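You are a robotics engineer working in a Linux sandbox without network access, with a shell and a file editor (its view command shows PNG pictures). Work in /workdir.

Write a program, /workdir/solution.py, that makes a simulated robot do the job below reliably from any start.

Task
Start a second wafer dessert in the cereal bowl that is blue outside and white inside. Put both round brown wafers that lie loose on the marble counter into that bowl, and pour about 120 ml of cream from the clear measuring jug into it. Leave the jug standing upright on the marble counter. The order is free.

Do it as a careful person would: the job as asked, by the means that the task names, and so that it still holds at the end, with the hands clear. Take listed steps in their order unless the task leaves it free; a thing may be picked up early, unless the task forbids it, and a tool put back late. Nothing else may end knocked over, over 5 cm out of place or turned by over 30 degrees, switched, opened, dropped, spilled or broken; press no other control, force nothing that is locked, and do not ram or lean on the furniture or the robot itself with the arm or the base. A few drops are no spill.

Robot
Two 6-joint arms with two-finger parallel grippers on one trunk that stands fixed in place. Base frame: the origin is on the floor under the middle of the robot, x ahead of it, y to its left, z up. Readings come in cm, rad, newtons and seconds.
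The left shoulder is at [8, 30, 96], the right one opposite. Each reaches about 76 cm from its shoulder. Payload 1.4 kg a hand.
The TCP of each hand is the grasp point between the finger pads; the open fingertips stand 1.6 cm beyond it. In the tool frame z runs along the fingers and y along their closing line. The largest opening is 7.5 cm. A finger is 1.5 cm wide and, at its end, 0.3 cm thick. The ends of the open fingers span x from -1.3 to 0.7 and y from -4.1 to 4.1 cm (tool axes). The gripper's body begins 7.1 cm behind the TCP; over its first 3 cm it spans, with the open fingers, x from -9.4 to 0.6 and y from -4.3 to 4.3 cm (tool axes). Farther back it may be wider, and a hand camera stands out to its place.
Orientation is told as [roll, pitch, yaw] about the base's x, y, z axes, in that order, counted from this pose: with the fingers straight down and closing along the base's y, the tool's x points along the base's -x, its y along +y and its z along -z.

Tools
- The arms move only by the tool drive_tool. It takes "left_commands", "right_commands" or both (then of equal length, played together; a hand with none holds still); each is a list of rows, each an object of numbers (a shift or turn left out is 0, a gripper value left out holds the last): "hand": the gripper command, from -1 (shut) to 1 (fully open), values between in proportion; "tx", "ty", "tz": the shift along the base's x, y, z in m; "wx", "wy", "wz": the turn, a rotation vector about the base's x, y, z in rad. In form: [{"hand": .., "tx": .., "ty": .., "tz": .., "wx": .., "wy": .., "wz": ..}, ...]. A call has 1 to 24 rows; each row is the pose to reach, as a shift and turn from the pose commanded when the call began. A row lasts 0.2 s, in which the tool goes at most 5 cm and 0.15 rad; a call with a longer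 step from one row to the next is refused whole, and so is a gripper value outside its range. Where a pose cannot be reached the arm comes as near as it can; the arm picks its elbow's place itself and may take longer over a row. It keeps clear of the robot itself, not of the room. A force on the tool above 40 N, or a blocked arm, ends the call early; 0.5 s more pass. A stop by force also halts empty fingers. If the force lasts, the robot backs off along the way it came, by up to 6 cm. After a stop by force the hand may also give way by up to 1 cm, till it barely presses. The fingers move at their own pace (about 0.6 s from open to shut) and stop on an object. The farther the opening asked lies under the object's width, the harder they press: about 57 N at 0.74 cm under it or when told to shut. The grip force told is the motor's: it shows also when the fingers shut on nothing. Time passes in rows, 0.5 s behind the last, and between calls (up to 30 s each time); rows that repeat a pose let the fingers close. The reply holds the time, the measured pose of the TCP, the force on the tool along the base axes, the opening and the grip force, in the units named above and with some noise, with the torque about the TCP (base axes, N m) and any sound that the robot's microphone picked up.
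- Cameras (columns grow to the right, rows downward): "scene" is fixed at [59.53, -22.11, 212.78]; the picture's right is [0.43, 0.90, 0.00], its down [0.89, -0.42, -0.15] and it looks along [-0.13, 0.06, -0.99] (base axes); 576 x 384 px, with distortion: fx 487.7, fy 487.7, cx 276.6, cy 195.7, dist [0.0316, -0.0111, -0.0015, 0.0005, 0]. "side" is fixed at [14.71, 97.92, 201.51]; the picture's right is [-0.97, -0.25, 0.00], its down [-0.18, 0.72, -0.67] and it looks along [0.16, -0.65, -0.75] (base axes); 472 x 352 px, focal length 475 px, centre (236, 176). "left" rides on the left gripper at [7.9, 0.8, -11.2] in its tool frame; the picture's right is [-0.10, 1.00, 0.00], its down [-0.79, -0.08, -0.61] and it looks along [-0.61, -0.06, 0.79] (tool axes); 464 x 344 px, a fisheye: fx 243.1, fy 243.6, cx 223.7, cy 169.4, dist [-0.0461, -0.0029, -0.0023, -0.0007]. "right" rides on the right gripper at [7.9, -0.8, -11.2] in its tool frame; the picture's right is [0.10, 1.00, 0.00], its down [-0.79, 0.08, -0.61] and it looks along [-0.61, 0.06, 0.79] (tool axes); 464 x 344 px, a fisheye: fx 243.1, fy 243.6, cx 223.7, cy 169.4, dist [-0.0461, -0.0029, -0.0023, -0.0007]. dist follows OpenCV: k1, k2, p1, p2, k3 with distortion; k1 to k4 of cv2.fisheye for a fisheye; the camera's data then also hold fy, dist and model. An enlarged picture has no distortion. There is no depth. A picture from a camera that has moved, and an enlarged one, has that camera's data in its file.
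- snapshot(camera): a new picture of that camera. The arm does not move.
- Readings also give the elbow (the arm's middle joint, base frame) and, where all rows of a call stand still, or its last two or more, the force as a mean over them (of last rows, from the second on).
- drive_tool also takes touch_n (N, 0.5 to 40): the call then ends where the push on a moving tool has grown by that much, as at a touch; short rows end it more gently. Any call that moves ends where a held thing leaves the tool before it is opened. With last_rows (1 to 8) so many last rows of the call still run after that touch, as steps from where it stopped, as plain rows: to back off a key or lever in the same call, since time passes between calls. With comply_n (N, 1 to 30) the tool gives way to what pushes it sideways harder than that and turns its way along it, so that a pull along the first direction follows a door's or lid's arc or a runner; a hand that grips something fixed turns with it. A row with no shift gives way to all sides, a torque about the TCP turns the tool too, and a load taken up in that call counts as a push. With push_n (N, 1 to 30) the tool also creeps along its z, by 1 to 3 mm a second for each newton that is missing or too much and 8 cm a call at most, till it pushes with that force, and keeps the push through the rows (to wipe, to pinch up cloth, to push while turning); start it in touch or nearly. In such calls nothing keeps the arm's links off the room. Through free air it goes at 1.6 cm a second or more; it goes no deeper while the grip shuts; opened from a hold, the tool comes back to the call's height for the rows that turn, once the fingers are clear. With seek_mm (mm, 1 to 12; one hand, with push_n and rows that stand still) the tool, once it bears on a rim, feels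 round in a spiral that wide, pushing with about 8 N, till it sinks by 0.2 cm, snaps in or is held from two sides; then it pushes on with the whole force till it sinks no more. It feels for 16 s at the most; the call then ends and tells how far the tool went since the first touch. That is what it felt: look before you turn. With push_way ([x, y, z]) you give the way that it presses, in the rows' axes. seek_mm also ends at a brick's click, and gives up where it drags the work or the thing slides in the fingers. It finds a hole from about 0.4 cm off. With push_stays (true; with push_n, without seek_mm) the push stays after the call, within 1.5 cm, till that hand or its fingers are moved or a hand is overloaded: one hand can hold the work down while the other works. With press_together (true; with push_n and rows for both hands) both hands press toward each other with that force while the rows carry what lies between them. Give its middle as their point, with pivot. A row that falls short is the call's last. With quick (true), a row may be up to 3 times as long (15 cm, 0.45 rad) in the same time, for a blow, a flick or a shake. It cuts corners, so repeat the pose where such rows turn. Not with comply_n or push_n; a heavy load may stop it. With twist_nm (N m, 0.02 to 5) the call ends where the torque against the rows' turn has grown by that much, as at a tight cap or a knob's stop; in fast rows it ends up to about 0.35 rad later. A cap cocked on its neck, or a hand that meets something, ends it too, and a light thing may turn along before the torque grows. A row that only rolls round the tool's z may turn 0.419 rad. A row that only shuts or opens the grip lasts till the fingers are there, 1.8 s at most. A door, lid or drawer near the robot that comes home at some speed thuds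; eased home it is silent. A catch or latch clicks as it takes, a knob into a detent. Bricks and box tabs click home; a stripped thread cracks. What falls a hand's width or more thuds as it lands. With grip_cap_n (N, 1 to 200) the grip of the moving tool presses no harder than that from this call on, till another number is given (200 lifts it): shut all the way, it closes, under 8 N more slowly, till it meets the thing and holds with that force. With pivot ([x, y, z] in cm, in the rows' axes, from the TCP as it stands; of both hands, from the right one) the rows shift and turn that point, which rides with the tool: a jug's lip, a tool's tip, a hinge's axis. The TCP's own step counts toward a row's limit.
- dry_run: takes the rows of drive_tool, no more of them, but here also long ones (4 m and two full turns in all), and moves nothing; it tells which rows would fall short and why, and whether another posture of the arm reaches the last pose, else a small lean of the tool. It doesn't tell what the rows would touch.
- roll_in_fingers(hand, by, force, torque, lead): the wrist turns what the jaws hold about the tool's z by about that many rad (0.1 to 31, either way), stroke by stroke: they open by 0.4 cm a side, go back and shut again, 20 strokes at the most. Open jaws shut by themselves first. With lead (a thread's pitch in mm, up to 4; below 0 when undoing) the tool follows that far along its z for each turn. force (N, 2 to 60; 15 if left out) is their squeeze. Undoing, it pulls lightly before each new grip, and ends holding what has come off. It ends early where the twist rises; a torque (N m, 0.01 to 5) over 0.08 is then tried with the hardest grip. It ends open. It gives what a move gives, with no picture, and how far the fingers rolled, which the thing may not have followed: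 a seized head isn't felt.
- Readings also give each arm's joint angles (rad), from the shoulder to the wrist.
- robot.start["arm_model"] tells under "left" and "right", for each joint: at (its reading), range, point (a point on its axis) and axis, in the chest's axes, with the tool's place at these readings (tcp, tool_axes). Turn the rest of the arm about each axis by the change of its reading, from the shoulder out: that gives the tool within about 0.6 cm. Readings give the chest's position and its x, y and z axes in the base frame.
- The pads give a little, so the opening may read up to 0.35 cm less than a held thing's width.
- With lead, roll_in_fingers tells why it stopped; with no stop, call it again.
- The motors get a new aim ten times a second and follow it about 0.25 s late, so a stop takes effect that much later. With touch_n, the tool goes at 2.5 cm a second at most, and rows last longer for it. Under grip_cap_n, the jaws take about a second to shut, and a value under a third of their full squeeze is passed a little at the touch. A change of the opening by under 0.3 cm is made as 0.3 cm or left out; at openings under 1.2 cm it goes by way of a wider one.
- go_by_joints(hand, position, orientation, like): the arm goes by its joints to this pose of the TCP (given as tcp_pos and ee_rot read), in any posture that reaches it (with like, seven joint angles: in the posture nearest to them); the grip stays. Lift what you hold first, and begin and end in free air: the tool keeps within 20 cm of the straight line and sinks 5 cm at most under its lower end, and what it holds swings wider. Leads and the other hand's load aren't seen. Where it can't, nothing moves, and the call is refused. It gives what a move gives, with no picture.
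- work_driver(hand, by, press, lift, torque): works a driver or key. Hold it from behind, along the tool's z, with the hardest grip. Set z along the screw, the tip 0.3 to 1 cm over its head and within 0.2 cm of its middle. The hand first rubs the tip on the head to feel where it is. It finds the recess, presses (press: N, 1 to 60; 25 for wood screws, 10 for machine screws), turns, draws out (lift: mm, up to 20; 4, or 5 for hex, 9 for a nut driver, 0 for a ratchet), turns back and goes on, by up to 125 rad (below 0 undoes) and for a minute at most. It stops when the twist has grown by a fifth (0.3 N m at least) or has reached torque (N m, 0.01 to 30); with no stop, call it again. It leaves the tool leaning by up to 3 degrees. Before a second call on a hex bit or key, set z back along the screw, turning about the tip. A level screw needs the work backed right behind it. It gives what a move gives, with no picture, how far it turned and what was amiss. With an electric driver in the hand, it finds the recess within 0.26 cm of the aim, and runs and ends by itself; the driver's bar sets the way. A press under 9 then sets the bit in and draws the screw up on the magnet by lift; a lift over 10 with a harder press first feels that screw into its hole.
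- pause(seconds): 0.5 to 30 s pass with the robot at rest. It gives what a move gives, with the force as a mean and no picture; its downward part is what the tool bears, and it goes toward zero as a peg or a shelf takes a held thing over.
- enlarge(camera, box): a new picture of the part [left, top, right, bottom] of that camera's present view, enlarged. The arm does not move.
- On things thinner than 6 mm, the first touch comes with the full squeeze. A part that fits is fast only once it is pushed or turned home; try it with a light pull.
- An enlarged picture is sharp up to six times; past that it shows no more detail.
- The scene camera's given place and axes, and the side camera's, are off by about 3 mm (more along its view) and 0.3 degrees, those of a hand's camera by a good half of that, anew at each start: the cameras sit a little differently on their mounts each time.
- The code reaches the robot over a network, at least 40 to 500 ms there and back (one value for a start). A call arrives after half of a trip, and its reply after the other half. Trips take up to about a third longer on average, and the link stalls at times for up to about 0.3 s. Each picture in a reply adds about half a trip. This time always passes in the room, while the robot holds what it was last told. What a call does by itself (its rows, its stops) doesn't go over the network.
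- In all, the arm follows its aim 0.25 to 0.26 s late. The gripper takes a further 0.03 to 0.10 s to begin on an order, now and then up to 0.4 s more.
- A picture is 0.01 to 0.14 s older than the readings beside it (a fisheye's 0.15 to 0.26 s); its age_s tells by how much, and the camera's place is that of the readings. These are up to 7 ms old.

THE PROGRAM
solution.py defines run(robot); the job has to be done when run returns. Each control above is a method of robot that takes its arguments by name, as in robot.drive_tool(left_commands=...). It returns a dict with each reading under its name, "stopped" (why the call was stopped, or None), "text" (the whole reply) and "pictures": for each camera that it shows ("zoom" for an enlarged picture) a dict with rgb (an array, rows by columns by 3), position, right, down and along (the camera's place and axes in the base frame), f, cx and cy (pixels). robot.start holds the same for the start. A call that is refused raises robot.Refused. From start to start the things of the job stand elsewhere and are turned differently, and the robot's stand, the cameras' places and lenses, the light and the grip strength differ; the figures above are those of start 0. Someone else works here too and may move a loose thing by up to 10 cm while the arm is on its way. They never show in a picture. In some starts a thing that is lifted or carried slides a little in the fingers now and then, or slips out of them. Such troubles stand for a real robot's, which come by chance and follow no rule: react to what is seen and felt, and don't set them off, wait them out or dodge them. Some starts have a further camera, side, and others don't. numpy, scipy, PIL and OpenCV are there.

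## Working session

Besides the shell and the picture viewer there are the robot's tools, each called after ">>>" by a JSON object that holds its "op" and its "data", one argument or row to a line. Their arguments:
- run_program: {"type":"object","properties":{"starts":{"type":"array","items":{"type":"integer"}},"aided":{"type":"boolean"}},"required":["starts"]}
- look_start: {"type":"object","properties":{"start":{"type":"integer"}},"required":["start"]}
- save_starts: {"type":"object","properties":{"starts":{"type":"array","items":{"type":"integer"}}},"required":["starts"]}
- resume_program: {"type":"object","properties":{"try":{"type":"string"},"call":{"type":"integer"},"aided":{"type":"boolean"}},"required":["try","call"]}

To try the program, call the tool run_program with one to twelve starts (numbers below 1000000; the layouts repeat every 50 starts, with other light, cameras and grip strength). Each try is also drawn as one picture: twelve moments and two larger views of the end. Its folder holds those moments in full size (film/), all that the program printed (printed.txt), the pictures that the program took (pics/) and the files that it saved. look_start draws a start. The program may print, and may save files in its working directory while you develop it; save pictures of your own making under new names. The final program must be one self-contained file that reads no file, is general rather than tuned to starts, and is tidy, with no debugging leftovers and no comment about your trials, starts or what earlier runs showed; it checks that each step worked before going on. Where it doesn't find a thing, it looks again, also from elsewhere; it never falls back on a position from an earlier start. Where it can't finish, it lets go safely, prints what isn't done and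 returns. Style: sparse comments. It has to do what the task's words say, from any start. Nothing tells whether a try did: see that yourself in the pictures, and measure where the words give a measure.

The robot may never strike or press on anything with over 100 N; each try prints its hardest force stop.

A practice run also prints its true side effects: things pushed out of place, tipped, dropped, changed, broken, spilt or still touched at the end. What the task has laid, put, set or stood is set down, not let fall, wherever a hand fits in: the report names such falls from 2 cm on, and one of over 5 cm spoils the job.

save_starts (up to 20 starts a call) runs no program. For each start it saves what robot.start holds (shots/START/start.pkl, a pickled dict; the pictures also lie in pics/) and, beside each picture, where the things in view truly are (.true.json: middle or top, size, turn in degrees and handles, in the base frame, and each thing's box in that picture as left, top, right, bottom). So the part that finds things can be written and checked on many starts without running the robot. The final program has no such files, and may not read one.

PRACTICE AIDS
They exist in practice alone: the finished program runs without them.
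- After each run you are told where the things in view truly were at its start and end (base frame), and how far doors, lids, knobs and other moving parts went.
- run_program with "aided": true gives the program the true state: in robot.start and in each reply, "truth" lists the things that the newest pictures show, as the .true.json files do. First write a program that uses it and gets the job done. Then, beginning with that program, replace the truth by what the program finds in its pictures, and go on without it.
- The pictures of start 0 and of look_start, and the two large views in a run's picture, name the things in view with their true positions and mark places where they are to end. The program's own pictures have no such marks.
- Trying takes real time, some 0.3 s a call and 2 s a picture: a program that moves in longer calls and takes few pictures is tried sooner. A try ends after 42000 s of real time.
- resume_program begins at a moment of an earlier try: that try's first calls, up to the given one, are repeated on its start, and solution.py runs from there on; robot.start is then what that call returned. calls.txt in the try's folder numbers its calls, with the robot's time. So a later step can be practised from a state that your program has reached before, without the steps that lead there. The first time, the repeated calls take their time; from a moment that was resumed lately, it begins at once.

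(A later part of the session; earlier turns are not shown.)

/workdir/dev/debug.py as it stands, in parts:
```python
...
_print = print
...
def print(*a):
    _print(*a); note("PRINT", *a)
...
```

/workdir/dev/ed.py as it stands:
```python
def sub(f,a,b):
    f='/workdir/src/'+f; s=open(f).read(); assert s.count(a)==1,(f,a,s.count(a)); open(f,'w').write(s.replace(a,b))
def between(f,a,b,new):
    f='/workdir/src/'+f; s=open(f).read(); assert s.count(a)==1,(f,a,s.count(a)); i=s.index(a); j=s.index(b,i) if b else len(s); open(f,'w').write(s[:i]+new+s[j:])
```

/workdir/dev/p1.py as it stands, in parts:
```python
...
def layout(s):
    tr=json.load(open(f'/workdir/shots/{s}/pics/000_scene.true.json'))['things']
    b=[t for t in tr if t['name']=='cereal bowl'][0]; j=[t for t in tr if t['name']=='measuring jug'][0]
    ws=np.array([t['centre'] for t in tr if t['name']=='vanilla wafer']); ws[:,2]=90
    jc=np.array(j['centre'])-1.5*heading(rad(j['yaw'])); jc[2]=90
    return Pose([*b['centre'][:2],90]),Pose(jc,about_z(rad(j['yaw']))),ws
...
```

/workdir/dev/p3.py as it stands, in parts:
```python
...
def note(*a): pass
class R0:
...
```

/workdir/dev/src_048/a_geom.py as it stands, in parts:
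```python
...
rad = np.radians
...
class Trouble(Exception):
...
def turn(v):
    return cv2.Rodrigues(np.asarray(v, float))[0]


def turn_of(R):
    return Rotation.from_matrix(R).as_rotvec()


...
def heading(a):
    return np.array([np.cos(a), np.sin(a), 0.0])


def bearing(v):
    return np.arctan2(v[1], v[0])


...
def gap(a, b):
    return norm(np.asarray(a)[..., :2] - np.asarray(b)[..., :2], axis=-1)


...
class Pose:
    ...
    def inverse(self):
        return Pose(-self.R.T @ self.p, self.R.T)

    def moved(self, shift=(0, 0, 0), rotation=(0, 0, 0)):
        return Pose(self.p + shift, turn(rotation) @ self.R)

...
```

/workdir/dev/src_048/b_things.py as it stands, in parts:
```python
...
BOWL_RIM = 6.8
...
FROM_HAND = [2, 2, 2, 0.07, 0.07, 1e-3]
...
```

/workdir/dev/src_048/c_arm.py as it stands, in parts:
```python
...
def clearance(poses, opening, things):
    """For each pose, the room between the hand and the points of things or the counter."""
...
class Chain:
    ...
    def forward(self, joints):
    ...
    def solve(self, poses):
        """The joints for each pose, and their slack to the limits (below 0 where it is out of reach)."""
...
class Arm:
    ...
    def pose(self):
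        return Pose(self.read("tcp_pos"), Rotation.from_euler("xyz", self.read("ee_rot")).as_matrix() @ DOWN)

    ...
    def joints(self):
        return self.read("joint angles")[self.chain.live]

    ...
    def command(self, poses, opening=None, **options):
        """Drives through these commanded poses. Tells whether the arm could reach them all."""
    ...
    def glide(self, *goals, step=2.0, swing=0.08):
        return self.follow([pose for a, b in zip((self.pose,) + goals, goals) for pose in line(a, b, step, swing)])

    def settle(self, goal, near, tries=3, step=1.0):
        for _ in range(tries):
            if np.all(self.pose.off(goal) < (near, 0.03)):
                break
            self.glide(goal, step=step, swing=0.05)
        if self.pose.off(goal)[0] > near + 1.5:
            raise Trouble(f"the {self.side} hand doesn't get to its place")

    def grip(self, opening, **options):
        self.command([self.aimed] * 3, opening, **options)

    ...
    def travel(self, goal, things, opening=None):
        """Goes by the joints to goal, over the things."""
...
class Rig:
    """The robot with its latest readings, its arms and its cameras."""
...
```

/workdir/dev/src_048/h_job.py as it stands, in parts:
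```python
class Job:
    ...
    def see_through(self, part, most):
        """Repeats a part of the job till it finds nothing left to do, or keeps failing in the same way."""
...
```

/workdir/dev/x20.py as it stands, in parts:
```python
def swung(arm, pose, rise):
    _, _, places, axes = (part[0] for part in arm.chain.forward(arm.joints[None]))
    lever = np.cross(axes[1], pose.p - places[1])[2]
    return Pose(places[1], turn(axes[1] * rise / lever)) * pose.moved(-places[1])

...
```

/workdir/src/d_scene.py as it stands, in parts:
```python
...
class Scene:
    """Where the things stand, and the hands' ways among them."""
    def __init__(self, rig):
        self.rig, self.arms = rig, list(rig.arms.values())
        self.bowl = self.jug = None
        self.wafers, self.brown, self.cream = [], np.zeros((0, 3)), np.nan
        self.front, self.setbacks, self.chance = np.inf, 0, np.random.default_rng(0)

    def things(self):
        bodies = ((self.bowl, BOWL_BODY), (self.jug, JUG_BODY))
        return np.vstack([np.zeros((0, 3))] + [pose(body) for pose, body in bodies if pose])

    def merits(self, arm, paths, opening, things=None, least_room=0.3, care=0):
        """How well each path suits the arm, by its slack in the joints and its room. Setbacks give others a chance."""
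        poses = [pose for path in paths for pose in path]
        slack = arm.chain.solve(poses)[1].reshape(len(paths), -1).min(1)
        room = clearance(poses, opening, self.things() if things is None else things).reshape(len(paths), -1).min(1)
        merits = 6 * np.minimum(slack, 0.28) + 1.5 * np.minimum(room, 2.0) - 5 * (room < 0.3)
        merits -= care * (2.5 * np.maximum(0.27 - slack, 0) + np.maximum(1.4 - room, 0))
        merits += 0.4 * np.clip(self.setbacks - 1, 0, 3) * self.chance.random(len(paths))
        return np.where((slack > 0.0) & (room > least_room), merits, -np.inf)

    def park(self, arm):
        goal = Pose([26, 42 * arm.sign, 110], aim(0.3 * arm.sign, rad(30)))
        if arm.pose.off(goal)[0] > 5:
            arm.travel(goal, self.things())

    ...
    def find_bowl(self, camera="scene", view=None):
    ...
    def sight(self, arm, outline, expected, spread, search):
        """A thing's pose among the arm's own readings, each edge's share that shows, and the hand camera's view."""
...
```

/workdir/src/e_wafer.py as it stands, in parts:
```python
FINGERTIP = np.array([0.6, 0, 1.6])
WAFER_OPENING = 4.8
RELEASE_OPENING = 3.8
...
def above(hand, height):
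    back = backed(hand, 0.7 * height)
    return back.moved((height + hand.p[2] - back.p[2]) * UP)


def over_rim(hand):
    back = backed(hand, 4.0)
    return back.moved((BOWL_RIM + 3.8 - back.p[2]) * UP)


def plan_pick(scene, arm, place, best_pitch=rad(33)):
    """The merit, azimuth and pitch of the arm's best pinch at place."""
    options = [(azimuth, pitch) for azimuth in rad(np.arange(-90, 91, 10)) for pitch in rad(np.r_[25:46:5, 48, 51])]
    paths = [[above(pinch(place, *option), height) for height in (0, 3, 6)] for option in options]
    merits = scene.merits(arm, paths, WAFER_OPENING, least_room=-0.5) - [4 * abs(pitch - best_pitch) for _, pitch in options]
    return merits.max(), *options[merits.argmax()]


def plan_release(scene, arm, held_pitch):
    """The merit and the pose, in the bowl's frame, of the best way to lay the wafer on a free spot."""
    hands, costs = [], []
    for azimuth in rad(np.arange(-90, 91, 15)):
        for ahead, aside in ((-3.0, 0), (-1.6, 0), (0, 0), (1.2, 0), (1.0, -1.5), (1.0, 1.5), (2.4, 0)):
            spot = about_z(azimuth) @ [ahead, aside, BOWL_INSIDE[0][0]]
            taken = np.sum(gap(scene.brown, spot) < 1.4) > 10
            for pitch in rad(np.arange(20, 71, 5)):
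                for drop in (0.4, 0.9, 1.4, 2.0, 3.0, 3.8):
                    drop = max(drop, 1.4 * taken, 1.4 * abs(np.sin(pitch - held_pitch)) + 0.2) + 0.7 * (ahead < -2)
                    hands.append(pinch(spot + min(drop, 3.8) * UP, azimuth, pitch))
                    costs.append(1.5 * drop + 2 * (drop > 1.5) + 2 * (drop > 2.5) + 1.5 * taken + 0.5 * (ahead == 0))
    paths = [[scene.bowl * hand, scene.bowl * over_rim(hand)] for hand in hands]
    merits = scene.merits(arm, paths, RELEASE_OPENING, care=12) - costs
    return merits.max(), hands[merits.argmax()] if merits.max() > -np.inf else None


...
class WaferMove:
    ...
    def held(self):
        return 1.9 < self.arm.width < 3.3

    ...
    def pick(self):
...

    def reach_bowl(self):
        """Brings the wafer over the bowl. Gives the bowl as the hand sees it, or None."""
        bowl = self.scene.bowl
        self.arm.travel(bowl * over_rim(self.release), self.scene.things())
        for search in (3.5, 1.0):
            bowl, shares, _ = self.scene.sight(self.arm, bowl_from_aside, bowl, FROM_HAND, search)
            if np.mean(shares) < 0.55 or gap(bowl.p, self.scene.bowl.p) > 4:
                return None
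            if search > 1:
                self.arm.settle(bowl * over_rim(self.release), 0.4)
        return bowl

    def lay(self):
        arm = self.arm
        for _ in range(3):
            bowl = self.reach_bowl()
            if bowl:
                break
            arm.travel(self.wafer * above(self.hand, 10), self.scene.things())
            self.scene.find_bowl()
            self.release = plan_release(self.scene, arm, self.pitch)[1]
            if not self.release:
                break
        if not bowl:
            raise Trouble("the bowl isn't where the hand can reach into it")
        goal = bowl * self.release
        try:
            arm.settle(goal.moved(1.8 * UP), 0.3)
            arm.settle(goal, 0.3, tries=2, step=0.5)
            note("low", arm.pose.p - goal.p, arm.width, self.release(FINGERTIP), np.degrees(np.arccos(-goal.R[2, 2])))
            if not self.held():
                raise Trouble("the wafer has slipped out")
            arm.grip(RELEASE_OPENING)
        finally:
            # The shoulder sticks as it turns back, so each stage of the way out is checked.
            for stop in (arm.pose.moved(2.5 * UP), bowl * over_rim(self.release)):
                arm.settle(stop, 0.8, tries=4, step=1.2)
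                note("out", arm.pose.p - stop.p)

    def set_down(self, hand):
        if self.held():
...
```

```bash
cd /workdir/dev; cat > /tmp/e.py <<'EOF'
from ed import *
sub('c_arm.py','''    def grip(self, opening, **options):''','''    def swung(self, pose, rise):
        """What a turn of the shoulder alone makes of pose, as it rises by about that much."""
        shoulder, axis = (part[0, 1] for part in self.chain.forward(self.joints[None])[2:])
        return Pose(shoulder, turn(axis * rise / np.cross(axis, pose.p - shoulder)[2])) * pose.moved(-shoulder)

    def swing_to(self, height, near):
        """Rises or sinks by the shoulder alone, which is steady even where the arm is nearly stretched."""
        for _ in range(3):
            rise = height - self.pose.p[2]
            if abs(rise) < near:
                break
            self.command([self.swung(self.aimed, part) for part in np.linspace(0, rise, 2 + int(abs(rise) / 0.7))[1:]])
        if abs(height - self.pose.p[2]) > near + 1.2:
            raise Trouble(f"the {self.side} hand doesn't get to its height")

    def grip(self, opening, **options):''')
sub('d_scene.py','''        self.front, self.setbacks, self.chance = np.inf, 0, np.random.default_rng(0)
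''','''        self.front, self.setbacks, self.chance = np.inf, 0, np.random.default_rng(0)
        self.misread = {arm: Pose() for arm in self.arms}
''')
sub('d_scene.py','''things=None, least_room=0.3, care=0):''','''things=None, least_room=0.3, care=0, misread=Pose()):''')
sub('d_scene.py','''slack = arm.chain.solve(poses)[1]''','''slack = arm.chain.solve([misread * pose for pose in poses])[1]''')
sub('e_wafer.py','''rad(np.r_[25:46:5, 48, 51])''','''rad(np.r_[25:46:5, 48, 51, 54])''')
sub('e_wafer.py','''def plan_release(scene, arm, held_pitch):''','''def plan_release(scene, arm, held_pitch, azimuths=rad(np.arange(-90, 91, 15))):''')
sub('e_wafer.py','''    for azimuth in rad(np.arange(-90, 91, 15)):
        for ahead''','''    for azimuth in azimuths:
        for ahead''')
sub('e_wafer.py','''care=12) - costs''','''care=12, misread=scene.misread[arm]) - costs''')
between('e_wafer.py','''    def reach_bowl(self):''',None,'''    def reach_bowl(self):
        """Brings the wafer over the rim. Gives the bowl as the hand sees it."""
        scene, arm = self.scene, self.arm
        for _ in range(3):
            lookout = scene.bowl * over_rim(self.release)
            arm.travel(lookout, scene.things())
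            arm.swing_to(lookout.p[2], 1.2)
            bowl, shares, _ = scene.sight(arm, bowl_from_aside, scene.bowl, FROM_HAND, 3.5)
            if np.mean(shares) > 0.68 and min(shares) > 0.4 and gap(bowl.p, scene.bowl.p) < 4:
                return bowl
            arm.travel(self.wafer * above(self.hand, 10), scene.things())
            scene.find_bowl()
            self.release = plan_release(scene, arm, self.pitch)[1]
            if not self.release:
                break
        raise Trouble("the bowl isn't where the hand can reach into it")

    def lay(self):
        scene, arm, bowl = self.scene, self.arm, self.reach_bowl()
        scene.misread[arm] = bowl * scene.bowl.inverse()
        release = plan_release(scene, arm, self.pitch, [bearing(self.release.R[:, 2])])[1]
        if not release:
            raise Trouble("the bowl is too far for this hand")
        goal = bowl * release
        top = arm.swung(goal, BOWL_RIM + 4.2 - release.p[2])
        for _ in range(3):
            arm.glide(top, step=0.8, swing=0.04)
            note("top", arm.pose.p - top.p, arm.joints[2])
            arm.swing_to(top.p[2], 0.8)
            if gap(arm.pose.p, top.p) < 0.6:
                break
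        else:
            raise Trouble("the wafer doesn't get over its place")
        try:
            arm.swing_to(goal.p[2], 0.35)
            note("low", arm.pose.p - goal.p, np.degrees(turn_of(arm.pose.R @ goal.R.T)), arm.width, release(FINGERTIP), np.degrees(np.arccos(-release.R[2, 2])))
            if not self.held():
                raise Trouble("the wafer has slipped out")
            arm.grip(RELEASE_OPENING)
        finally:
            arm.swing_to(top.p[2], 0.8)
            note("out", arm.pose.p - top.p)

    def set_down(self, hand):
        arm = self.arm
        if self.held():
            arm.travel(above(hand, 7), self.scene.things())
            for height, near in ((4, 0.8), (1.5, 0.5), (0, 0.4)):
                arm.settle(above(hand, height), near, step=0.7)
        arm.grip(WAFER_OPENING)
        arm.glide(above(arm.pose, 5))

    def put_back(self):
        for _ in range(3):
            try:
                return self.set_down(self.wafer * self.hand)
            except Trouble as trouble:
                print(f"While the wafer is put back, {trouble}.")

    def run(self):
        """Tells whether the wafer has got into the bowl."""
        try:
            self.pick()
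            if self.relay:
                self.set_down(self.relay)
            else:
                self.lay()
        except Trouble:
            self.put_back()
            raise
        return not self.relay
''')
EOF
cp /tmp/e.py e_tmp.py; python3 e_tmp.py; cat > p14.py <<'EOF'
from p3 import *
def show(j,arm,az=None):
    m,h=plan_release(j,arm,rad(35),*([[az]] if az is not None else []))
    if not h: return 'none',None
    sp=h(FINGERTIP); q=arm.chain.solve([j.misread[arm]*j.bowl*h])[0][0]
    a=bearing(h.R[:,2])
    return f'm{m:.1f} az{np.degrees(a):.0f} p{np.degrees(np.arccos(-h.R[2,2])):.0f} ahead{sp@heading(a):.1f} h{sp[2]-.75:.1f} elbow{q[2]:.2f} rm{clearance([j.bowl*h],3.8,j.things())[0]:.1f}',a
for s in map(int,sys.argv[1:]):
    j=Scene(Rig(R0(s))); j.bowl,j.jug,ws=layout(s)
    arm=min(j.arms,key=lambda a:gap(a.chain.points[1],j.bowl.p))
    t,a=show(j,arm); print(s,arm.side,t)
    for e in (1,-1):
        j.misread[arm]=j.bowl.moved(e*np.array([.3,1.3,-2]),e*rad(np.array([3,4.4,0])))*j.bowl.inverse()
        print('    ',e,show(j,arm,a)[0])
EOF
python3 p14.py 39 16 29 14 7 0
```

```text
39 left m-3.1 az-30 p55 ahead1.7 h2.0 elbow0.78 rm1.3
     1 m-5.3 az-30 p60 ahead1.7 h3.0 elbow0.80 rm1.4
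     -1 m1.1 az-30 p55 ahead2.9 h1.4 elbow0.83 rm1.4
16 right m-6.3 az15 p65 ahead1.7 h3.8 elbow0.79 rm1.4
     1 m-14.2 az15 p65 ahead0.5 h3.8 elbow0.73 rm1.0
     -1 m-5.7 az15 p60 ahead1.4 h3.8 elbow0.80 rm1.6
29 left m-5.0 az-30 p60 ahead1.7 h3.8 elbow0.83 rm2.0
     1 m-6.8 az-30 p65 ahead1.7 h3.8 elbow0.88 rm1.3
     -1 m-2.5 az-30 p55 ahead1.7 h2.0 elbow0.83 rm1.3
14 left m-2.6 az-30 p55 ahead1.7 h2.0 elbow0.79 rm1.3
     1 m-5.3 az-30 p60 ahead1.7 h3.0 elbow0.80 rm1.4
     -1 m1.1 az-30 p55 ahead2.9 h1.4 elbow0.85 rm1.4
7 left m1.2 az-15 p55 ahead2.9 h1.4 elbow0.89 rm1.4
     1 m-2.8 az-15 p55 ahead1.7 h2.0 elbow0.81 rm1.3
     -1 m1.9 az-15 p50 ahead2.8 h1.4 elbow0.81 rm1.6
0 left m3.2 az-15 p45 ahead1.5 h0.4 elbow1.09 rm1.5
     1 m2.5 az-15 p45 ahead1.5 h0.4 elbow0.96 rm1.5
     -1 m3.2 az-15 p40 ahead1.3 h0.4 elbow1.02 rm1.4
```

```bash
cd /workdir/dev; cat > e_tmp.py <<'EOF'
from ed import *
sub('e_wafer.py','''        for _ in range(3):
            arm.glide(top, step=0.8''','''        for near in (0.5, 0.7, 1.2):
            arm.glide(top, step=0.8''')
sub('e_wafer.py','''top.p) < 0.6:''','''top.p) < near:''')
EOF
python3 e_tmp.py; cat > x21.py <<'EOF'

def run(robot):
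    job = Job(robot)
    job.see_through(job.raise_hands, 2); job.see_through(job.lay_wafers, 14)
    _print("laid", job.laid)
EOF
cd ..; sh dev/build.sh dev/x21.py
```

```text
1699 solution.py
```

>>> {"op": "run_program", "data": {
  "starts": [239,289,264,339,266,279,200,213],
  "aided": true
}}

```text
start 239: the program ran to its end; ended at 107 s after 56 calls; force stops 0; side effects: none; picture: runs/052_start239/film.png
truly, at the start (base frame, cm): vanilla wafer middle [56.8, 24.9, 90.4], turned -20.0 degrees; cereal bowl middle [64.6, 0.2, 93.4], turned 114.0 degrees; vanilla wafer middle [49.7, -7.9, 90.4], turned 173.0 degrees; measuring jug middle [62.6, -22.2, 97.2], turned -25.0 degrees; counter front top [61.0, -5.0, 90.0], turned -90.0 degrees; right dish cupboard door middle [52.4, -31.9, 51.1], turned to 0.0 degrees (shut 0.0, open 108.0); top utensil unit drawer middle [72.3, 53.0, 78.0], slid to 0.0 (shut 0.0, open 47.5); kitchen scale tare button middle [69.8, 59.9, 91.9], slid to -0.0 (shut 0.0, open 0.2)
truly, at the end (base frame, cm): vanilla wafer middle [64.8, -1.4, 91.2], turned 9.0 degrees; cereal bowl middle [64.6, 0.2, 93.4], turned 114.0 degrees; vanilla wafer middle [66.2, 1.3, 91.2], turned -149.0 degrees; measuring jug middle [62.6, -22.2, 97.2], turned -25.0 degrees; counter front top [61.0, -5.0, 90.0], turned -90.0 degrees
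truly, parts that move: right dish cupboard door turns from 0 (shut) to 108 (open) degrees: 0 at the start, 0 to 0 on the way, 0 at the end; top utensil unit drawer slides from 0 (shut) to 475 (open) mm: 0 at the start, 0 to 0 on the way, 0 at the end; kitchen scale tare button slides from 0 (shut) to 2 (open) mm: -0 at the start, -0 to -0 on the way, -0 at the end; second utensil unit drawer slides from 0 (shut) to 475 (open) mm: 0 at the start, 0 to 0 on the way, 0 at the end; left dish cupboard door turns from 0 (shut) to 108 (open) degrees: 0 at the start, 0 to 0 on the way, 0 at the end
laid 2

start 289: the program ran to its end; ended at 174 s after 78 calls; force stops 0; side effects: none; picture: runs/052_start289/film.png
truly, at the start (base frame, cm): vanilla wafer middle [56.8, 24.9, 90.4], turned -20.0 degrees; cereal bowl middle [64.6, 0.2, 93.4], turned 114.0 degrees; vanilla wafer middle [49.7, -7.9, 90.4], turned 173.0 degrees; measuring jug middle [62.6, -22.2, 97.2], turned -25.0 degrees; counter front top [61.0, -5.0, 90.0], turned -90.0 degrees; right dish cupboard door middle [52.4, -31.9, 51.1], turned to 0.0 degrees (shut 0.0, open 108.0); top utensil unit drawer middle [72.3, 53.0, 78.0], slid to 0.0 (shut 0.0, open 47.5); kitchen scale tare button middle [69.8, 59.9, 91.9], slid to -0.0 (shut 0.0, open 0.2)
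truly, at the end (base frame, cm): vanilla wafer middle [63.1, 0.9, 91.2], turned 3.0 degrees; cereal bowl middle [64.6, 0.3, 93.4], turned 115.0 degrees; vanilla wafer middle [66.2, -0.6, 91.2], turned -146.0 degrees; measuring jug middle [62.6, -22.2, 97.2], turned -25.0 degrees; counter front top [61.0, -5.0, 90.0], turned -90.0 degrees
truly, parts that move: right dish cupboard door turns from 0 (shut) to 108 (open) degrees: 0 at the start, 0 to 0 on the way, 0 at the end; top utensil unit drawer slides from 0 (shut) to 475 (open) mm: 0 at the start, 0 to 0 on the way, 0 at the end; kitchen scale tare button slides from 0 (shut) to 2 (open) mm: -0 at the start, -0 to -0 on the way, -0 at the end; left dish cupboard door turns from 0 (shut) to 108 (open) degrees: 0 at the start, 0 to 0 on the way, 0 at the end; second utensil unit drawer slides from 0 (shut) to 475 (open) mm: 0 at the start, 0 to 0 on the way, 0 at the end
A step failed: the move stopped in row 5 (left hand): the held thing left the tool.
laid 2

start 264: the program ran to its end; ended at 273 s after 154 calls; force stops 0; side effects: none; picture: runs/052_start264/film.png
truly, at the start (base frame, cm): vanilla wafer middle [72.8, 21.6, 90.4], turned -19.0 degrees; cereal bowl middle [66.3, 4.3, 93.4], turned -28.0 degrees; vanilla wafer middle [52.8, -1.3, 90.4], turned 134.0 degrees; measuring jug middle [58.9, -22.9, 97.2], turned -176.0 degrees; counter front top [61.0, -5.0, 90.0], turned -90.0 degrees; right dish cupboard door middle [52.4, -31.9, 51.1], turned to 0.0 degrees (shut 0.0, open 108.0); top utensil unit drawer middle [72.3, 53.0, 78.0], slid to 0.0 (shut 0.0, open 47.5); kitchen scale tare button middle [69.8, 59.9, 91.9], slid to -0.0 (shut 0.0, open 0.2)
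truly, at the end (base frame, cm): vanilla wafer middle [73.2, 21.7, 90.4], turned -16.0 degrees; cereal bowl middle [66.3, 4.3, 93.4], turned -28.0 degrees; vanilla wafer middle [67.9, 3.7, 91.2], turned 164.0 degrees; measuring jug middle [58.9, -22.9, 97.2], turned -176.0 degrees; counter front top [61.0, -5.0, 90.0], turned -90.0 degrees; stemless glass middle [87.0, 44.0, 96.0], turned -92.0 degrees; serving spoon middle [95.6, 30.1, 91.3], turned -6.0 degrees; vanilla wafer middle [96.3, 3.9, 100.9], turned -114.0 degrees; glass of banana pudding middle [96.5, 2.3, 98.0], turned -92.0 degrees; vanilla wafer middle [96.7, 1.0, 100.5], turned -92.0 degrees; top utensil unit drawer middle [72.3, 53.0, 78.0], slid to 0.0 (shut 0.0, open 47.5); kitchen scale tare button middle [69.8, 59.9, 91.9], slid to -0.0 (shut 0.0, open 0.2); banana slice middle [95.1, -5.9, 93.6], turned 159.0 degrees; banana slice middle [91.7, -9.8, 93.1], turned -120.0 degrees; banana slice middle [98.0, -5.4, 94.0], turned -10.0 degrees; banana slice middle [89.7, -11.9, 93.4], turned -38.0 degrees
truly, parts that move: right dish cupboard door turns from 0 (shut) to 108 (open) degrees: 0 at the start, 0 to 0 on the way, 0 at the end; top utensil unit drawer slides from 0 (shut) to 475 (open) mm: 0 at the start, 0 to 0 on the way, 0 at the end; kitchen scale tare button slides from 0 (shut) to 2 (open) mm: -0 at the start, -0 to -0 on the way, -0 at the end; left dish cupboard door turns from 0 (shut) to 108 (open) degrees: 0 at the start, 0 to 0 on the way, 0 at the end
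A step failed: the wafer isn't pinched at its middle.
A step failed: the wafer isn't pinched at its middle.
A step failed: the wafer isn't pinched at its middle.
A step failed: the wafer isn't pinched at its middle.
A step failed: the wafer isn't pinched at its middle.
laid 1

start 339: the program ran to its end; ended at 115 s after 59 calls; force stops 0; side effects: none; picture: runs/052_start339/film.png
truly, at the start (base frame, cm): vanilla wafer middle [56.8, 24.9, 90.4], turned -20.0 degrees; cereal bowl middle [64.6, 0.2, 93.4], turned 114.0 degrees; vanilla wafer middle [49.7, -7.9, 90.4], turned 173.0 degrees; measuring jug middle [62.6, -22.2, 97.2], turned -25.0 degrees; counter front top [61.0, -5.0, 90.0], turned -90.0 degrees; right dish cupboard door middle [52.4, -31.9, 51.1], turned to 0.0 degrees (shut 0.0, open 108.0); top utensil unit drawer middle [72.3, 53.0, 78.0], slid to 0.0 (shut 0.0, open 47.5); kitchen scale tare button middle [69.8, 59.9, 91.9], slid to -0.0 (shut 0.0, open 0.2)
truly, at the end (base frame, cm): vanilla wafer middle [64.3, -1.2, 91.2], turned 1.0 degrees; cereal bowl middle [64.6, 0.2, 93.4], turned 114.0 degrees; vanilla wafer middle [66.5, 1.0, 91.2], turned -142.0 degrees; measuring jug middle [62.6, -22.2, 97.2], turned -25.0 degrees; counter front top [61.0, -5.0, 90.0], turned -90.0 degrees
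truly, parts that move: right dish cupboard door turns from 0 (shut) to 108 (open) degrees: 0 at the start, 0 to 0 on the way, 0 at the end; top utensil unit drawer slides from 0 (shut) to 475 (open) mm: 0 at the start, 0 to 0 on the way, 0 at the end; kitchen scale tare button slides from 0 (shut) to 2 (open) mm: -0 at the start, -0 to -0 on the way, -0 at the end; left dish cupboard door turns from 0 (shut) to 108 (open) degrees: 0 at the start, 0 to 0 on the way, 0 at the end; second utensil unit drawer slides from 0 (shut) to 475 (open) mm: 0 at the start, 0 to 0 on the way, 0 at the end
laid 2

start 266: the program ran to its end; ended at 146 s after 82 calls; force stops 0; side effects: none; picture: runs/052_start266/film.png
truly, at the start (base frame, cm): vanilla wafer middle [63.1, 21.9, 90.4], turned -151.0 degrees; cereal bowl middle [68.1, -0.3, 93.4], turned -104.0 degrees; vanilla wafer middle [52.1, -6.5, 90.4], turned 48.0 degrees; measuring jug middle [58.7, -26.8, 97.2], turned 47.0 degrees; counter front top [61.0, -5.0, 90.0], turned -90.0 degrees; top utensil unit drawer middle [72.3, 53.0, 78.0], slid to 0.0 (shut 0.0, open 47.5); kitchen scale tare button middle [69.8, 59.9, 91.9], slid to -0.0 (shut 0.0, open 0.2); right dish cupboard door middle [52.4, -31.9, 51.1], turned to 0.0 degrees (shut 0.0, open 108.0)
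truly, at the end (base frame, cm): vanilla wafer middle [66.8, -0.5, 91.2], turned 173.0 degrees; cereal bowl middle [68.1, -0.3, 93.4], turned -104.0 degrees; vanilla wafer middle [70.0, -0.6, 91.2], turned 92.0 degrees; measuring jug middle [58.7, -26.8, 97.2], turned 47.0 degrees; counter front top [61.0, -5.0, 90.0], turned -90.0 degrees
truly, parts that move: top utensil unit drawer slides from 0 (shut) to 475 (open) mm: 0 at the start, 0 to 0 on the way, 0 at the end; kitchen scale tare button slides from 0 (shut) to 2 (open) mm: -0 at the start, -0 to -0 on the way, -0 at the end; right dish cupboard door turns from 0 (shut) to 108 (open) degrees: 0 at the start, 0 to 0 on the way, 0 at the end; left dish cupboard door turns from 0 (shut) to 108 (open) degrees: 0 at the start, 0 to 0 on the way, 0 at the end; second utensil unit drawer slides from 0 (shut) to 475 (open) mm: 0 at the start, 0 to 0 on the way, 0 at the end
A step failed: the move stopped in row 6 (left hand): the held thing left the tool.
laid 2

start 279: the program ran to its end; ended at 102 s after 55 calls; force stops 0; side effects: none; picture: runs/052_start279/film.png
truly, at the start (base frame, cm): vanilla wafer middle [69.3, 21.0, 90.4], turned -14.0 degrees; cereal bowl middle [66.8, 2.4, 93.4], turned -77.0 degrees; vanilla wafer middle [51.6, -1.3, 90.4], turned 156.0 degrees; measuring jug middle [60.3, -23.0, 97.2], turned 173.0 degrees; counter front top [61.0, -5.0, 90.0], turned -90.0 degrees; right dish cupboard door middle [52.4, -31.9, 51.1], turned to 0.0 degrees (shut 0.0, open 108.0); top utensil unit drawer middle [72.3, 53.0, 78.0], slid to 0.0 (shut 0.0, open 47.5); kitchen scale tare button middle [69.8, 59.9, 91.9], slid to -0.0 (shut 0.0, open 0.2)
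truly, at the end (base frame, cm): vanilla wafer middle [66.7, 2.1, 91.6], turned -20.0 degrees; cereal bowl middle [66.8, 2.4, 93.4], turned -77.0 degrees; vanilla wafer middle [68.6, 1.5, 91.2], turned -158.0 degrees; measuring jug middle [60.3, -23.0, 97.2], turned 173.0 degrees; counter front top [61.0, -5.0, 90.0], turned -90.0 degrees
truly, parts that move: right dish cupboard door turns from 0 (shut) to 108 (open) degrees: 0 at the start, 0 to 0 on the way, 0 at the end; top utensil unit drawer slides from 0 (shut) to 475 (open) mm: 0 at the start, 0 to 0 on the way, 0 at the end; kitchen scale tare button slides from 0 (shut) to 2 (open) mm: -0 at the start, -0 to -0 on the way, -0 at the end; left dish cupboard door turns from 0 (shut) to 108 (open) degrees: 0 at the start, 0 to 0 on the way, 0 at the end
laid 2

start 200: the program ran to its end; ended at 143 s after 80 calls; force stops 0; side effects: none; picture: runs/052_start200/film.png
truly, at the start (base frame, cm): vanilla wafer middle [53.3, 18.3, 90.4], turned 111.0 degrees; cereal bowl middle [58.0, 2.9, 93.4], turned 103.0 degrees; vanilla wafer middle [45.1, -2.1, 90.4], turned -155.0 degrees; measuring jug middle [47.5, -22.9, 97.2], turned 6.0 degrees; counter front top [51.0, -5.0, 90.0], turned -90.0 degrees; right dish cupboard door middle [42.4, -31.9, 51.1], turned to 0.0 degrees (shut 0.0, open 108.0); top utensil unit drawer middle [62.3, 53.0, 78.0], slid to 0.0 (shut 0.0, open 47.5); kitchen scale tare button middle [59.8, 59.9, 91.9], slid to -0.0 (shut 0.0, open 0.2); left dish cupboard door middle [42.4, 7.9, 51.1], turned to 0.0 degrees (shut 0.0, open 108.0)
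truly, at the end (base frame, cm): vanilla wafer middle [59.0, 2.6, 91.5], turned 87.0 degrees; cereal bowl middle [58.0, 2.9, 93.4], turned 103.0 degrees; vanilla wafer middle [56.8, 1.2, 91.3], turned 139.0 degrees; measuring jug middle [47.5, -22.9, 97.2], turned 6.0 degrees; counter front top [51.0, -5.0, 90.0], turned -90.0 degrees; kitchen scale tare button middle [59.8, 59.9, 91.9], slid to -0.0 (shut 0.0, open 0.2)
truly, parts that move: right dish cupboard door turns from 0 (shut) to 108 (open) degrees: 0 at the start, 0 to 0 on the way, 0 at the end; top utensil unit drawer slides from 0 (shut) to 475 (open) mm: 0 at the start, 0 to 0 on the way, 0 at the end; kitchen scale tare button slides from 0 (shut) to 2 (open) mm: -0 at the start, -0 to -0 on the way, -0 at the end; left dish cupboard door turns from 0 (shut) to 108 (open) degrees: 0 at the start, 0 to 0 on the way, 0 at the end
A step failed: the wafer isn't pinched at its middle.
A step failed: the move stopped in row 6 (left hand): the held thing left the tool.
laid 2

start 213: the program ran to its end; ended at 107 s after 58 calls; force stops 0; side effects: none; picture: runs/052_start213/film.png
truly, at the start (base frame, cm): vanilla wafer middle [49.9, 16.7, 90.4], turned -10.0 degrees; cereal bowl middle [50.4, -0.3, 93.4], turned 106.0 degrees; vanilla wafer middle [44.6, -13.3, 90.4], turned -97.0 degrees; measuring jug middle [49.0, -25.9, 97.2], turned -104.0 degrees; counter front top [51.0, -10.0, 90.0], turned -90.0 degrees; top utensil unit drawer middle [62.3, 48.0, 78.0], slid to 0.0 (shut 0.0, open 47.5); kitchen scale tare button middle [59.8, 54.9, 91.9], slid to -0.0 (shut 0.0, open 0.2); right dish cupboard door middle [42.4, -36.9, 51.1], turned to 0.0 degrees (shut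 0.0, open 108.0); second utensil unit drawer middle [62.3, 48.0, 63.6], slid to 0.0 (shut 0.0, open 47.5)
truly, at the end (base frame, cm): vanilla wafer middle [48.6, 0.4, 91.2], turned 37.0 degrees; cereal bowl middle [50.4, -0.3, 93.4], turned 106.0 degrees; vanilla wafer middle [51.4, -0.6, 91.2], turned -81.0 degrees; measuring jug middle [49.0, -25.9, 97.2], turned -104.0 degrees; counter front top [51.0, -10.0, 90.0], turned -90.0 degrees; kitchen scale tare button middle [59.8, 54.9, 91.9], slid to -0.0 (shut 0.0, open 0.2)
truly, parts that move: top utensil unit drawer slides from 0 (shut) to 475 (open) mm: 0 at the start, 0 to 0 on the way, 0 at the end; kitchen scale tare button slides from 0 (shut) to 2 (open) mm: -0 at the start, -0 to -0 on the way, -0 at the end; right dish cupboard door turns from 0 (shut) to 108 (open) degrees: 0 at the start, 0 to 0 on the way, 0 at the end; second utensil unit drawer slides from 0 (shut) to 475 (open) mm: 0 at the start, 0 to 0 on the way, 0 at the end; left dish cupboard door turns from 0 (shut) to 108 (open) degrees: 0 at the start, 0 to 0 on the way, 0 at the end
laid 2
```

```bash
cd /workdir; for s in 239 289 264 339 266 279 200 213; do echo == $s; grep -h " top \| low \| out \|TEXT\|PRINT" runs/052_start$s/log.txt | cut -c1-170; done; grep -v "locate\|calm\|state" runs/052_start264/log.txt | sed -n '/survey \[\[73/,$p' | head -60 | cut -c1-170
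```

```text
== 239
#22 t40 top [-0.18 -0.28 -0.44] 0.81
#23 t42 low [-0.07 -0.32  0.24] [-0.12  0.25  0.18] 2.76 [ 1.43 -0.82  3.75] 60.00
#26 t47 out [-0.06 -0.22 -0.12]
#48 t91 top [ 0.06 -0.28 -0.27] 0.72
#49 t94 low [-0.1  -0.2  -0.17] [-0.36  0.05  0.21] 2.58 [2.47 1.42 2.15] 55.00
#52 t99 out [-0.05 -0.25 -0.08]
== 289
#27 t62 top [-0.03 -0.05  0.85] 0.77
#30 t67 low [ 0.32 -0.04  0.32] [-0.46 -0.41  0.57] 2.70 [ 0.39 -0.22  4.55] 60.00
#33 t73 out [ 0.29 -0.01  0.18]
#51 t115 TEXT 11 stopped stopped in row 5 (left hand): the held thing left the tool; the commanded pose is now the measured one
#53 t118 PRINT A step failed: the move stopped in row 5 (left hand): the held thing left the tool.
#70 t157 top [0.2  0.01 0.36] 0.85
#71 t159 low [ 0.17 -0.14 -0.04] [0.27 0.24 0.43] 2.73 [-1.    0.58  4.55] 55.00
#74 t165 out [ 0.14 -0.07  0.27]
== 264
#23 t43 top [-0.12  0.48  0.05] 0.75
#25 t47 low [ 0.09  0.36 -0.14] [-0.09 -0.13  0.53] 2.66 [ 2.47 -1.42  2.15] 55.00
#28 t53 out [0.1  0.33 0.52]
#49 t92 PRINT A step failed: the wafer isn't pinched at its middle.
#75 t137 PRINT A step failed: the wafer isn't pinched at its middle.
#98 t178 PRINT A step failed: the wafer isn't pinched at its middle.
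#122 t221 PRINT A step failed: the wafer isn't pinched at its middle.
#154 t273 PRINT A step failed: the wafer isn't pinched at its middle.
== 339
#24 t47 top [ 0.2  -0.29 -0.37] 0.81
#25 t50 low [ 0.   -0.26  0.2 ] [-0.3  -0.11  0.12] 2.58 [1.43 0.82 2.75] 55.00
#28 t55 out [ 0.03 -0.15 -0.2 ]
#51 t99 top [-0.13 -0.25 -0.08] 0.82
#52 t102 low [-0.08 -0.29  0.34] [-0.35 -0.38  0.08] 2.68 [ 0.51 -2.02  4.55] 60.00
#55 t107 out [ 0.04 -0.24 -0.17]
== 266
#24 t44 top [-0.13  0.15  1.57] 0.72
#26 t48 low [0.   0.11 0.12] [-0.36 -0.16  0.45] 2.77 [ 1.59 -0.43  4.55] 65.00
#29 t53 out [0.09 0.13 0.04]
#47 t86 TEXT 10 stopped stopped in row 6 (left hand): the held thing left the tool; the commanded pose is now the measured one
#49 t88 PRINT A step failed: the move stopped in row 6 (left hand): the held thing left the tool.
#72 t129 top [-0.19  0.23  1.25] 0.77
#74 t132 low [-0.02 -0.07  0.3 ] [-0.04 -0.29  0.39] 2.74 [ 1.43 -0.82  4.55] 65.00
#77 t138 out [-0.08  0.01 -0.1 ]
== 279
#20 t38 top [-0.14  0.26  1.19] 0.82
#22 t42 low [0.19 0.15 0.02] [ 0.   -0.46  0.64] 2.72 [ 2.47 -1.42  3.75] 60.00
#25 t47 out [0.05 0.01 0.3 ]
#47 t87 top [-0.05  0.3  -0.45] 0.82
#48 t89 low [0.05 0.03 0.26] [ 0.06 -0.37 -0.16] 2.77 [ 2.47 -1.42  3.75] 60.00
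#51 t94 out [0.01 0.01 0.2 ]
== 200
#26 t41 PRINT A step failed: the wafer isn't pinched at its middle.
#46 t80 top [ 0.12  0.28 -1.25] 1.14
#48 t83 TEXT 12 stopped stopped in row 6 (left hand): the held thing left the tool; the commanded pose is now the measured one
#49 t85 out [ 0.13  0.14 -0.75]
#51 t88 PRINT A step failed: the move stopped in row 6 (left hand): the held thing left the tool.
#69 t123 top [ 0.03 -0.13 -1.33] 0.92
#73 t129 low [ 0.06 -0.06  0.06] [ 0.04  0.08 -0.25] 2.58 [ 1.29 -0.35  1.15] 40.00
#76 t135 out [ 0.04 -0.06  0.04]
== 213
#23 t41 top [ 0.03 -0.    0.12] 1.40
#25 t46 low [ 0.09  0.09 -0.01] [-0.67  0.08  0.67] 2.68 [ 1.43 -0.38  1.15] 45.00
#28 t52 out [ 0.06  0.11 -0.17]
#48 t89 top [-0.1  -0.02 -0.98] 1.13
#51 t94 low [-0.2   0.04 -0.01] [-0.28 -0.04  0.45] 2.53 [-1.37  0.79  1.65] 30.00
#54 t100 out [-0.09  0.03 -0.11]
#32 t59 survey [[73.  21.5 90. ]] 1.02
#32 t59 plan [[-8.73 left -10.00 54.00]]
#34 t70 sight wafer_outline [72.67 21.51 90.7 ] [-0.33  0.01  0.7 ] [-0.98 -2.6  -0.  ] [1. 1.]
#37 t74 sight wafer_outline [72.45 21.62 90.53] [-0.22  0.11 -0.17] [-0.43 -1.38  0.  ] [1. 1.]
#40 t78 sight wafer_outline [72.42 21.66 90.48] [-0.03  0.03 -0.05] [-0.11 -0.65  0.  ] [1. 1.]
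#40 t78 miss -0.06 0.12 -0.51 [-0.05 -0.28 -2.23 -0.    0.01 -0.  ]
#41 t82       TRUE wafer [73.10 21.60 90.40] yaw -16.00 tilt 0
#41 t82 shut 0.00 18.1
#47 t89 sight wafer_outline [72.88 21.82 90.75] [0.43 0.19 0.22] [-0.04 -0.52  0.  ] [1. 1.]
#47 t89 trim [0.39 0.27 0.22] 0.08
#49 t92 PRINT A step failed: the wafer isn't pinched at its middle.
#53 t97 survey [[73.5 21.5 90. ]] 1.02
#53 t97 plan [[-9.21 left -10.00 54.00]]
#55 t109 sight wafer_outline [72.96 21.57 90.69] [-0.54  0.07  0.69] [-1.12 -2.36 -0.  ] [1. 1.]
#59 t113 sight wafer_outline [72.8  21.64 90.66] [-0.16  0.08 -0.03] [-0.46 -1.62  0.  ] [1. 1.]
#64 t118 sight wafer_outline [72.79 22.03 90.5 ] [-0.01  0.38 -0.16] [ 0.02 -0.67  0.  ] [1. 1.]
#64 t118 miss -0.30 0.34 -0.67 [-0.03  0.09 -2.2  -0.    0.02  0.  ]
#66 t122 sight wafer_outline [72.81 22.02 90.5 ] [ 0.02 -0.   -0.  ] [-0.03 -0.28  0.  ] [1. 1.]
#66 t122 miss 0.02 0.09 -0.70 [-0.    0.17 -2.22  0.    0.02  0.  ]
#67 t126 shut 0.00 15.1
#73 t134 sight wafer_outline [72.91 21.6  90.78] [ 0.11 -0.05  0.12] [ 0.07 -0.47  0.  ] [1. 1.]
#73 t134 trim [ 0.12 -0.02  0.12] 0.10
#75 t137 PRINT A step failed: the wafer isn't pinched at its middle.
#79 t142 survey [[73.5 21.5 90. ]] 1.02
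#79 t142 plan [[-8.77 left 0.00 54.00]]
#81 t153 sight wafer_outline [73.05 21.4  90.63] [-0.45 -0.1   0.63] [-0.47 -2.44  0.  ] [1. 1.]
#84 t156 sight wafer_outline [72.94 21.89 90.52] [-0.11  0.49 -0.11] [-0.25 -1.64  0.  ] [1. 1.]
#87 t160 sight wafer_outline [72.86 21.95 90.43] [-0.08  0.06 -0.09] [-0.22 -0.55 -0.  ] [1. 1.]
#87 t160 miss -0.34 -0.01 -0.62 [-0.08  0.19 -2.4   0.    0.02  0.  ]
#89 t164 sight wafer_outline [72.89 21.93 90.45] [ 0.03 -0.03  0.02] [-0.12 -0.24 -0.  ] [1. 1.]
#89 t164 miss -0.07 -0.07 -0.62 [-0.17  0.14 -2.42  0.    0.02  0.  ]
#90 t168 shut 0.00 0.0
#96 t175 sight wafer_outline [72.98 21.62 90.71] [ 0.04 -0.27  0.19] [-0.3  -0.49 -0.  ] [1. 1.]
#96 t175 trim [ 0.04 -0.27  0.19] 0.11
#98 t178 PRINT A step failed: the wafer isn't pinched at its middle.
#102 t183 survey [[73.5 22.  90. ]] 1.02
#102 t183 plan [[-8.09 left 0.00 54.00]]
#104 t194 sight wafer_outline [73.25 21.69 90.82] [-0.25 -0.31  0.82] [-0.25 -2.9   0.  ] [1. 1.]
#106 t197 sight wafer_outline [72.94 21.72 90.58] [-0.31  0.03 -0.24] [-0.5  -1.02 -0.  ] [1. 1.]
#111 t203 sight wafer_outline [72.85 21.82 90.48] [-0.09  0.1  -0.1 ] [-0.15 -0.66  0.  ] [1. 1.]
#111 t203 miss -0.47 0.13 -0.85 [-0.05 -0.1  -2.23  0.    0.03  0.  ]
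#113 t206 sight wafer_outline [72.87 21.9  90.45] [ 0.03  0.08 -0.03] [-0.07 -0.27 -0.  ] [1. 1.]
#113 t206 miss 0.04 0.05 -0.86 [-0.03 -0.14 -2.2   0.    0.02 -0.  ]
#114 t210 shut 0.00 8.1
#120 t218 sight wafer_outline [73.05 21.78 90.87] [0.11 0.06 0.3 ] [-0.21 -0.71 -0.  ] [1. 1.]
#120 t218 trim [0.11 0.06 0.3 ] 0.13
#122 t221 PRINT A step failed: the wafer isn't pinched at its middle.
#126 t225 survey [[73.5 22.  90. ]] 1.02
#126 t225 plan [[-7.32 left -20.00 54.00]]
#130 t239 sight wafer_outline [72.98 21.71 90.84] [-0.52 -0.29  0.84] [-1.68 -2.78 -0.  ] [1. 1.]
#134 t243 sight wafer_outline [72.94 21.88 90.67] [-0.04  0.17 -0.17] [-0.32 -1.39  0.  ] [1. 1.]
#139 t248 sight wafer_outline [72.83 21.9  90.55] [-0.11  0.02 -0.12] [-0.2  -0.61  0.  ] [1. 1.]
#139 t248 miss -0.69 -0.10 -0.78 [ 0.02 -0.19 -2.17 -0.    0.02 -0.  ]
#141 t252 sight wafer_outline [72.86 21.92 90.5 ] [ 0.04  0.02 -0.05] [-0.07 -0.22  0.  ] [1. 1.]
#141 t252 miss -0.29 0.02 -0.94 [-0.21 -0.12 -2.28 -0.    0.03 -0.  ]
#143 t256 sight wafer_outline [72.86 21.9  90.54] [-0.01 -0.02  0.04] [-0.04 -0.13  0.  ] [1. 1.]
#143 t256 miss 0.24 0.08 -0.75 [-0.04 -0.07 -2.12 -0.    0.02 -0.  ]
#145 t259 sight wafer_outline [72.87 21.99 90.53] [ 0.01  0.09 -0.01] [-0.04 -0.13  0.  ] [1. 1.]
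#145 t259 miss -0.09 0.03 -0.88 [-0.05 -0.13 -2.25 -0.    0.03 -0.  ]
#146 t264 shut 0.00 5.1
```

```bash
cd /workdir/dev; cat > e_tmp.py <<'EOF'
from ed import *
sub('e_wafer.py','''rad(np.r_[25:46:5, 48, 51, 54])''','''rad(np.r_[25:46:5, 48, 51])''')
between('d_scene.py','''    def merits(self''','''    def park(self''','''    def merits(self, arm, paths, opening, things=None, least=(0.0, 0.3), care=0, misread=Pose()):
        """How well each path suits the arm, by its slack in the joints and its room. Setbacks give others a chance."""
        poses = [pose for path in paths for pose in path]
        slack = arm.chain.solve([misread * pose for pose in poses])[1].reshape(len(paths), -1).min(1)
        room = clearance(poses, opening, self.things() if things is None else things).reshape(len(paths), -1).min(1)
        merits = 6 * np.minimum(slack, 0.28) - 40 * (slack < 0) + 1.5 * np.minimum(room, 2.0) - 5 * (room < 0.3)
        merits -= care * (2.5 * np.maximum(0.27 - slack, 0) + np.maximum(1.4 - room, 0))
        merits += 0.4 * np.clip(self.setbacks - 1, 0, 3) * self.chance.random(len(paths))
        return np.where((slack > least[0]) & (room > least[1]), merits, -np.inf)

''')
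sub('e_wafer.py','''least_room=-0.5) -''','''least=(-0.4, -0.5)) -''')
EOF
python3 e_tmp.py; cat > p15.py <<'EOF'
from p3 import *
j=Scene(Rig(R0(14))); j.bowl,j.jug,ws=layout(14); arm=j.arms[0]
for x in (72,72.5,73,73.5,74,74.5,75,76):
    m,a,p=plan_pick(j,arm,np.array([x,21.5,90])); print(x,round(m,2),np.degrees([a,p]))
EOF
python3 p15.py; cd ..; sh dev/build.sh dev/x21.py
```

```text
72 0.72 [-10.  51.]
72.5 0.18 [-10.  51.]
73 -40.29 [-10.  48.]
73.5 -40.77 [-10.  48.]
74 -41.25 [-10.  48.]
74.5 -41.92 [-10.  51.]
75 -42.41 [-10.  51.]
76 -inf [-90.  25.]
1699 solution.py
```

```bash
cd /workdir/dev; cat > e_tmp.py <<'EOF'
from ed import *
sub('d_scene.py','''- 40 * (slack < 0) + 1.5''','''- 40 * (1 - slack) * (slack < 0) + 1.5''')
EOF
python3 e_tmp.py; python3 p15.py; cd ..; sh dev/build.sh dev/x21.py
```

```text
72 0.72 [-10.  51.]
72.5 0.18 [-10.  51.]
73 -41.02 [-10.  51.]
73.5 -44.71 [-10.  51.]
74 -48.42 [-10.  51.]
74.5 -52.16 [-10.  51.]
75 -55.91 [-10.  51.]
76 -inf [-90.  25.]
1699 solution.py
```

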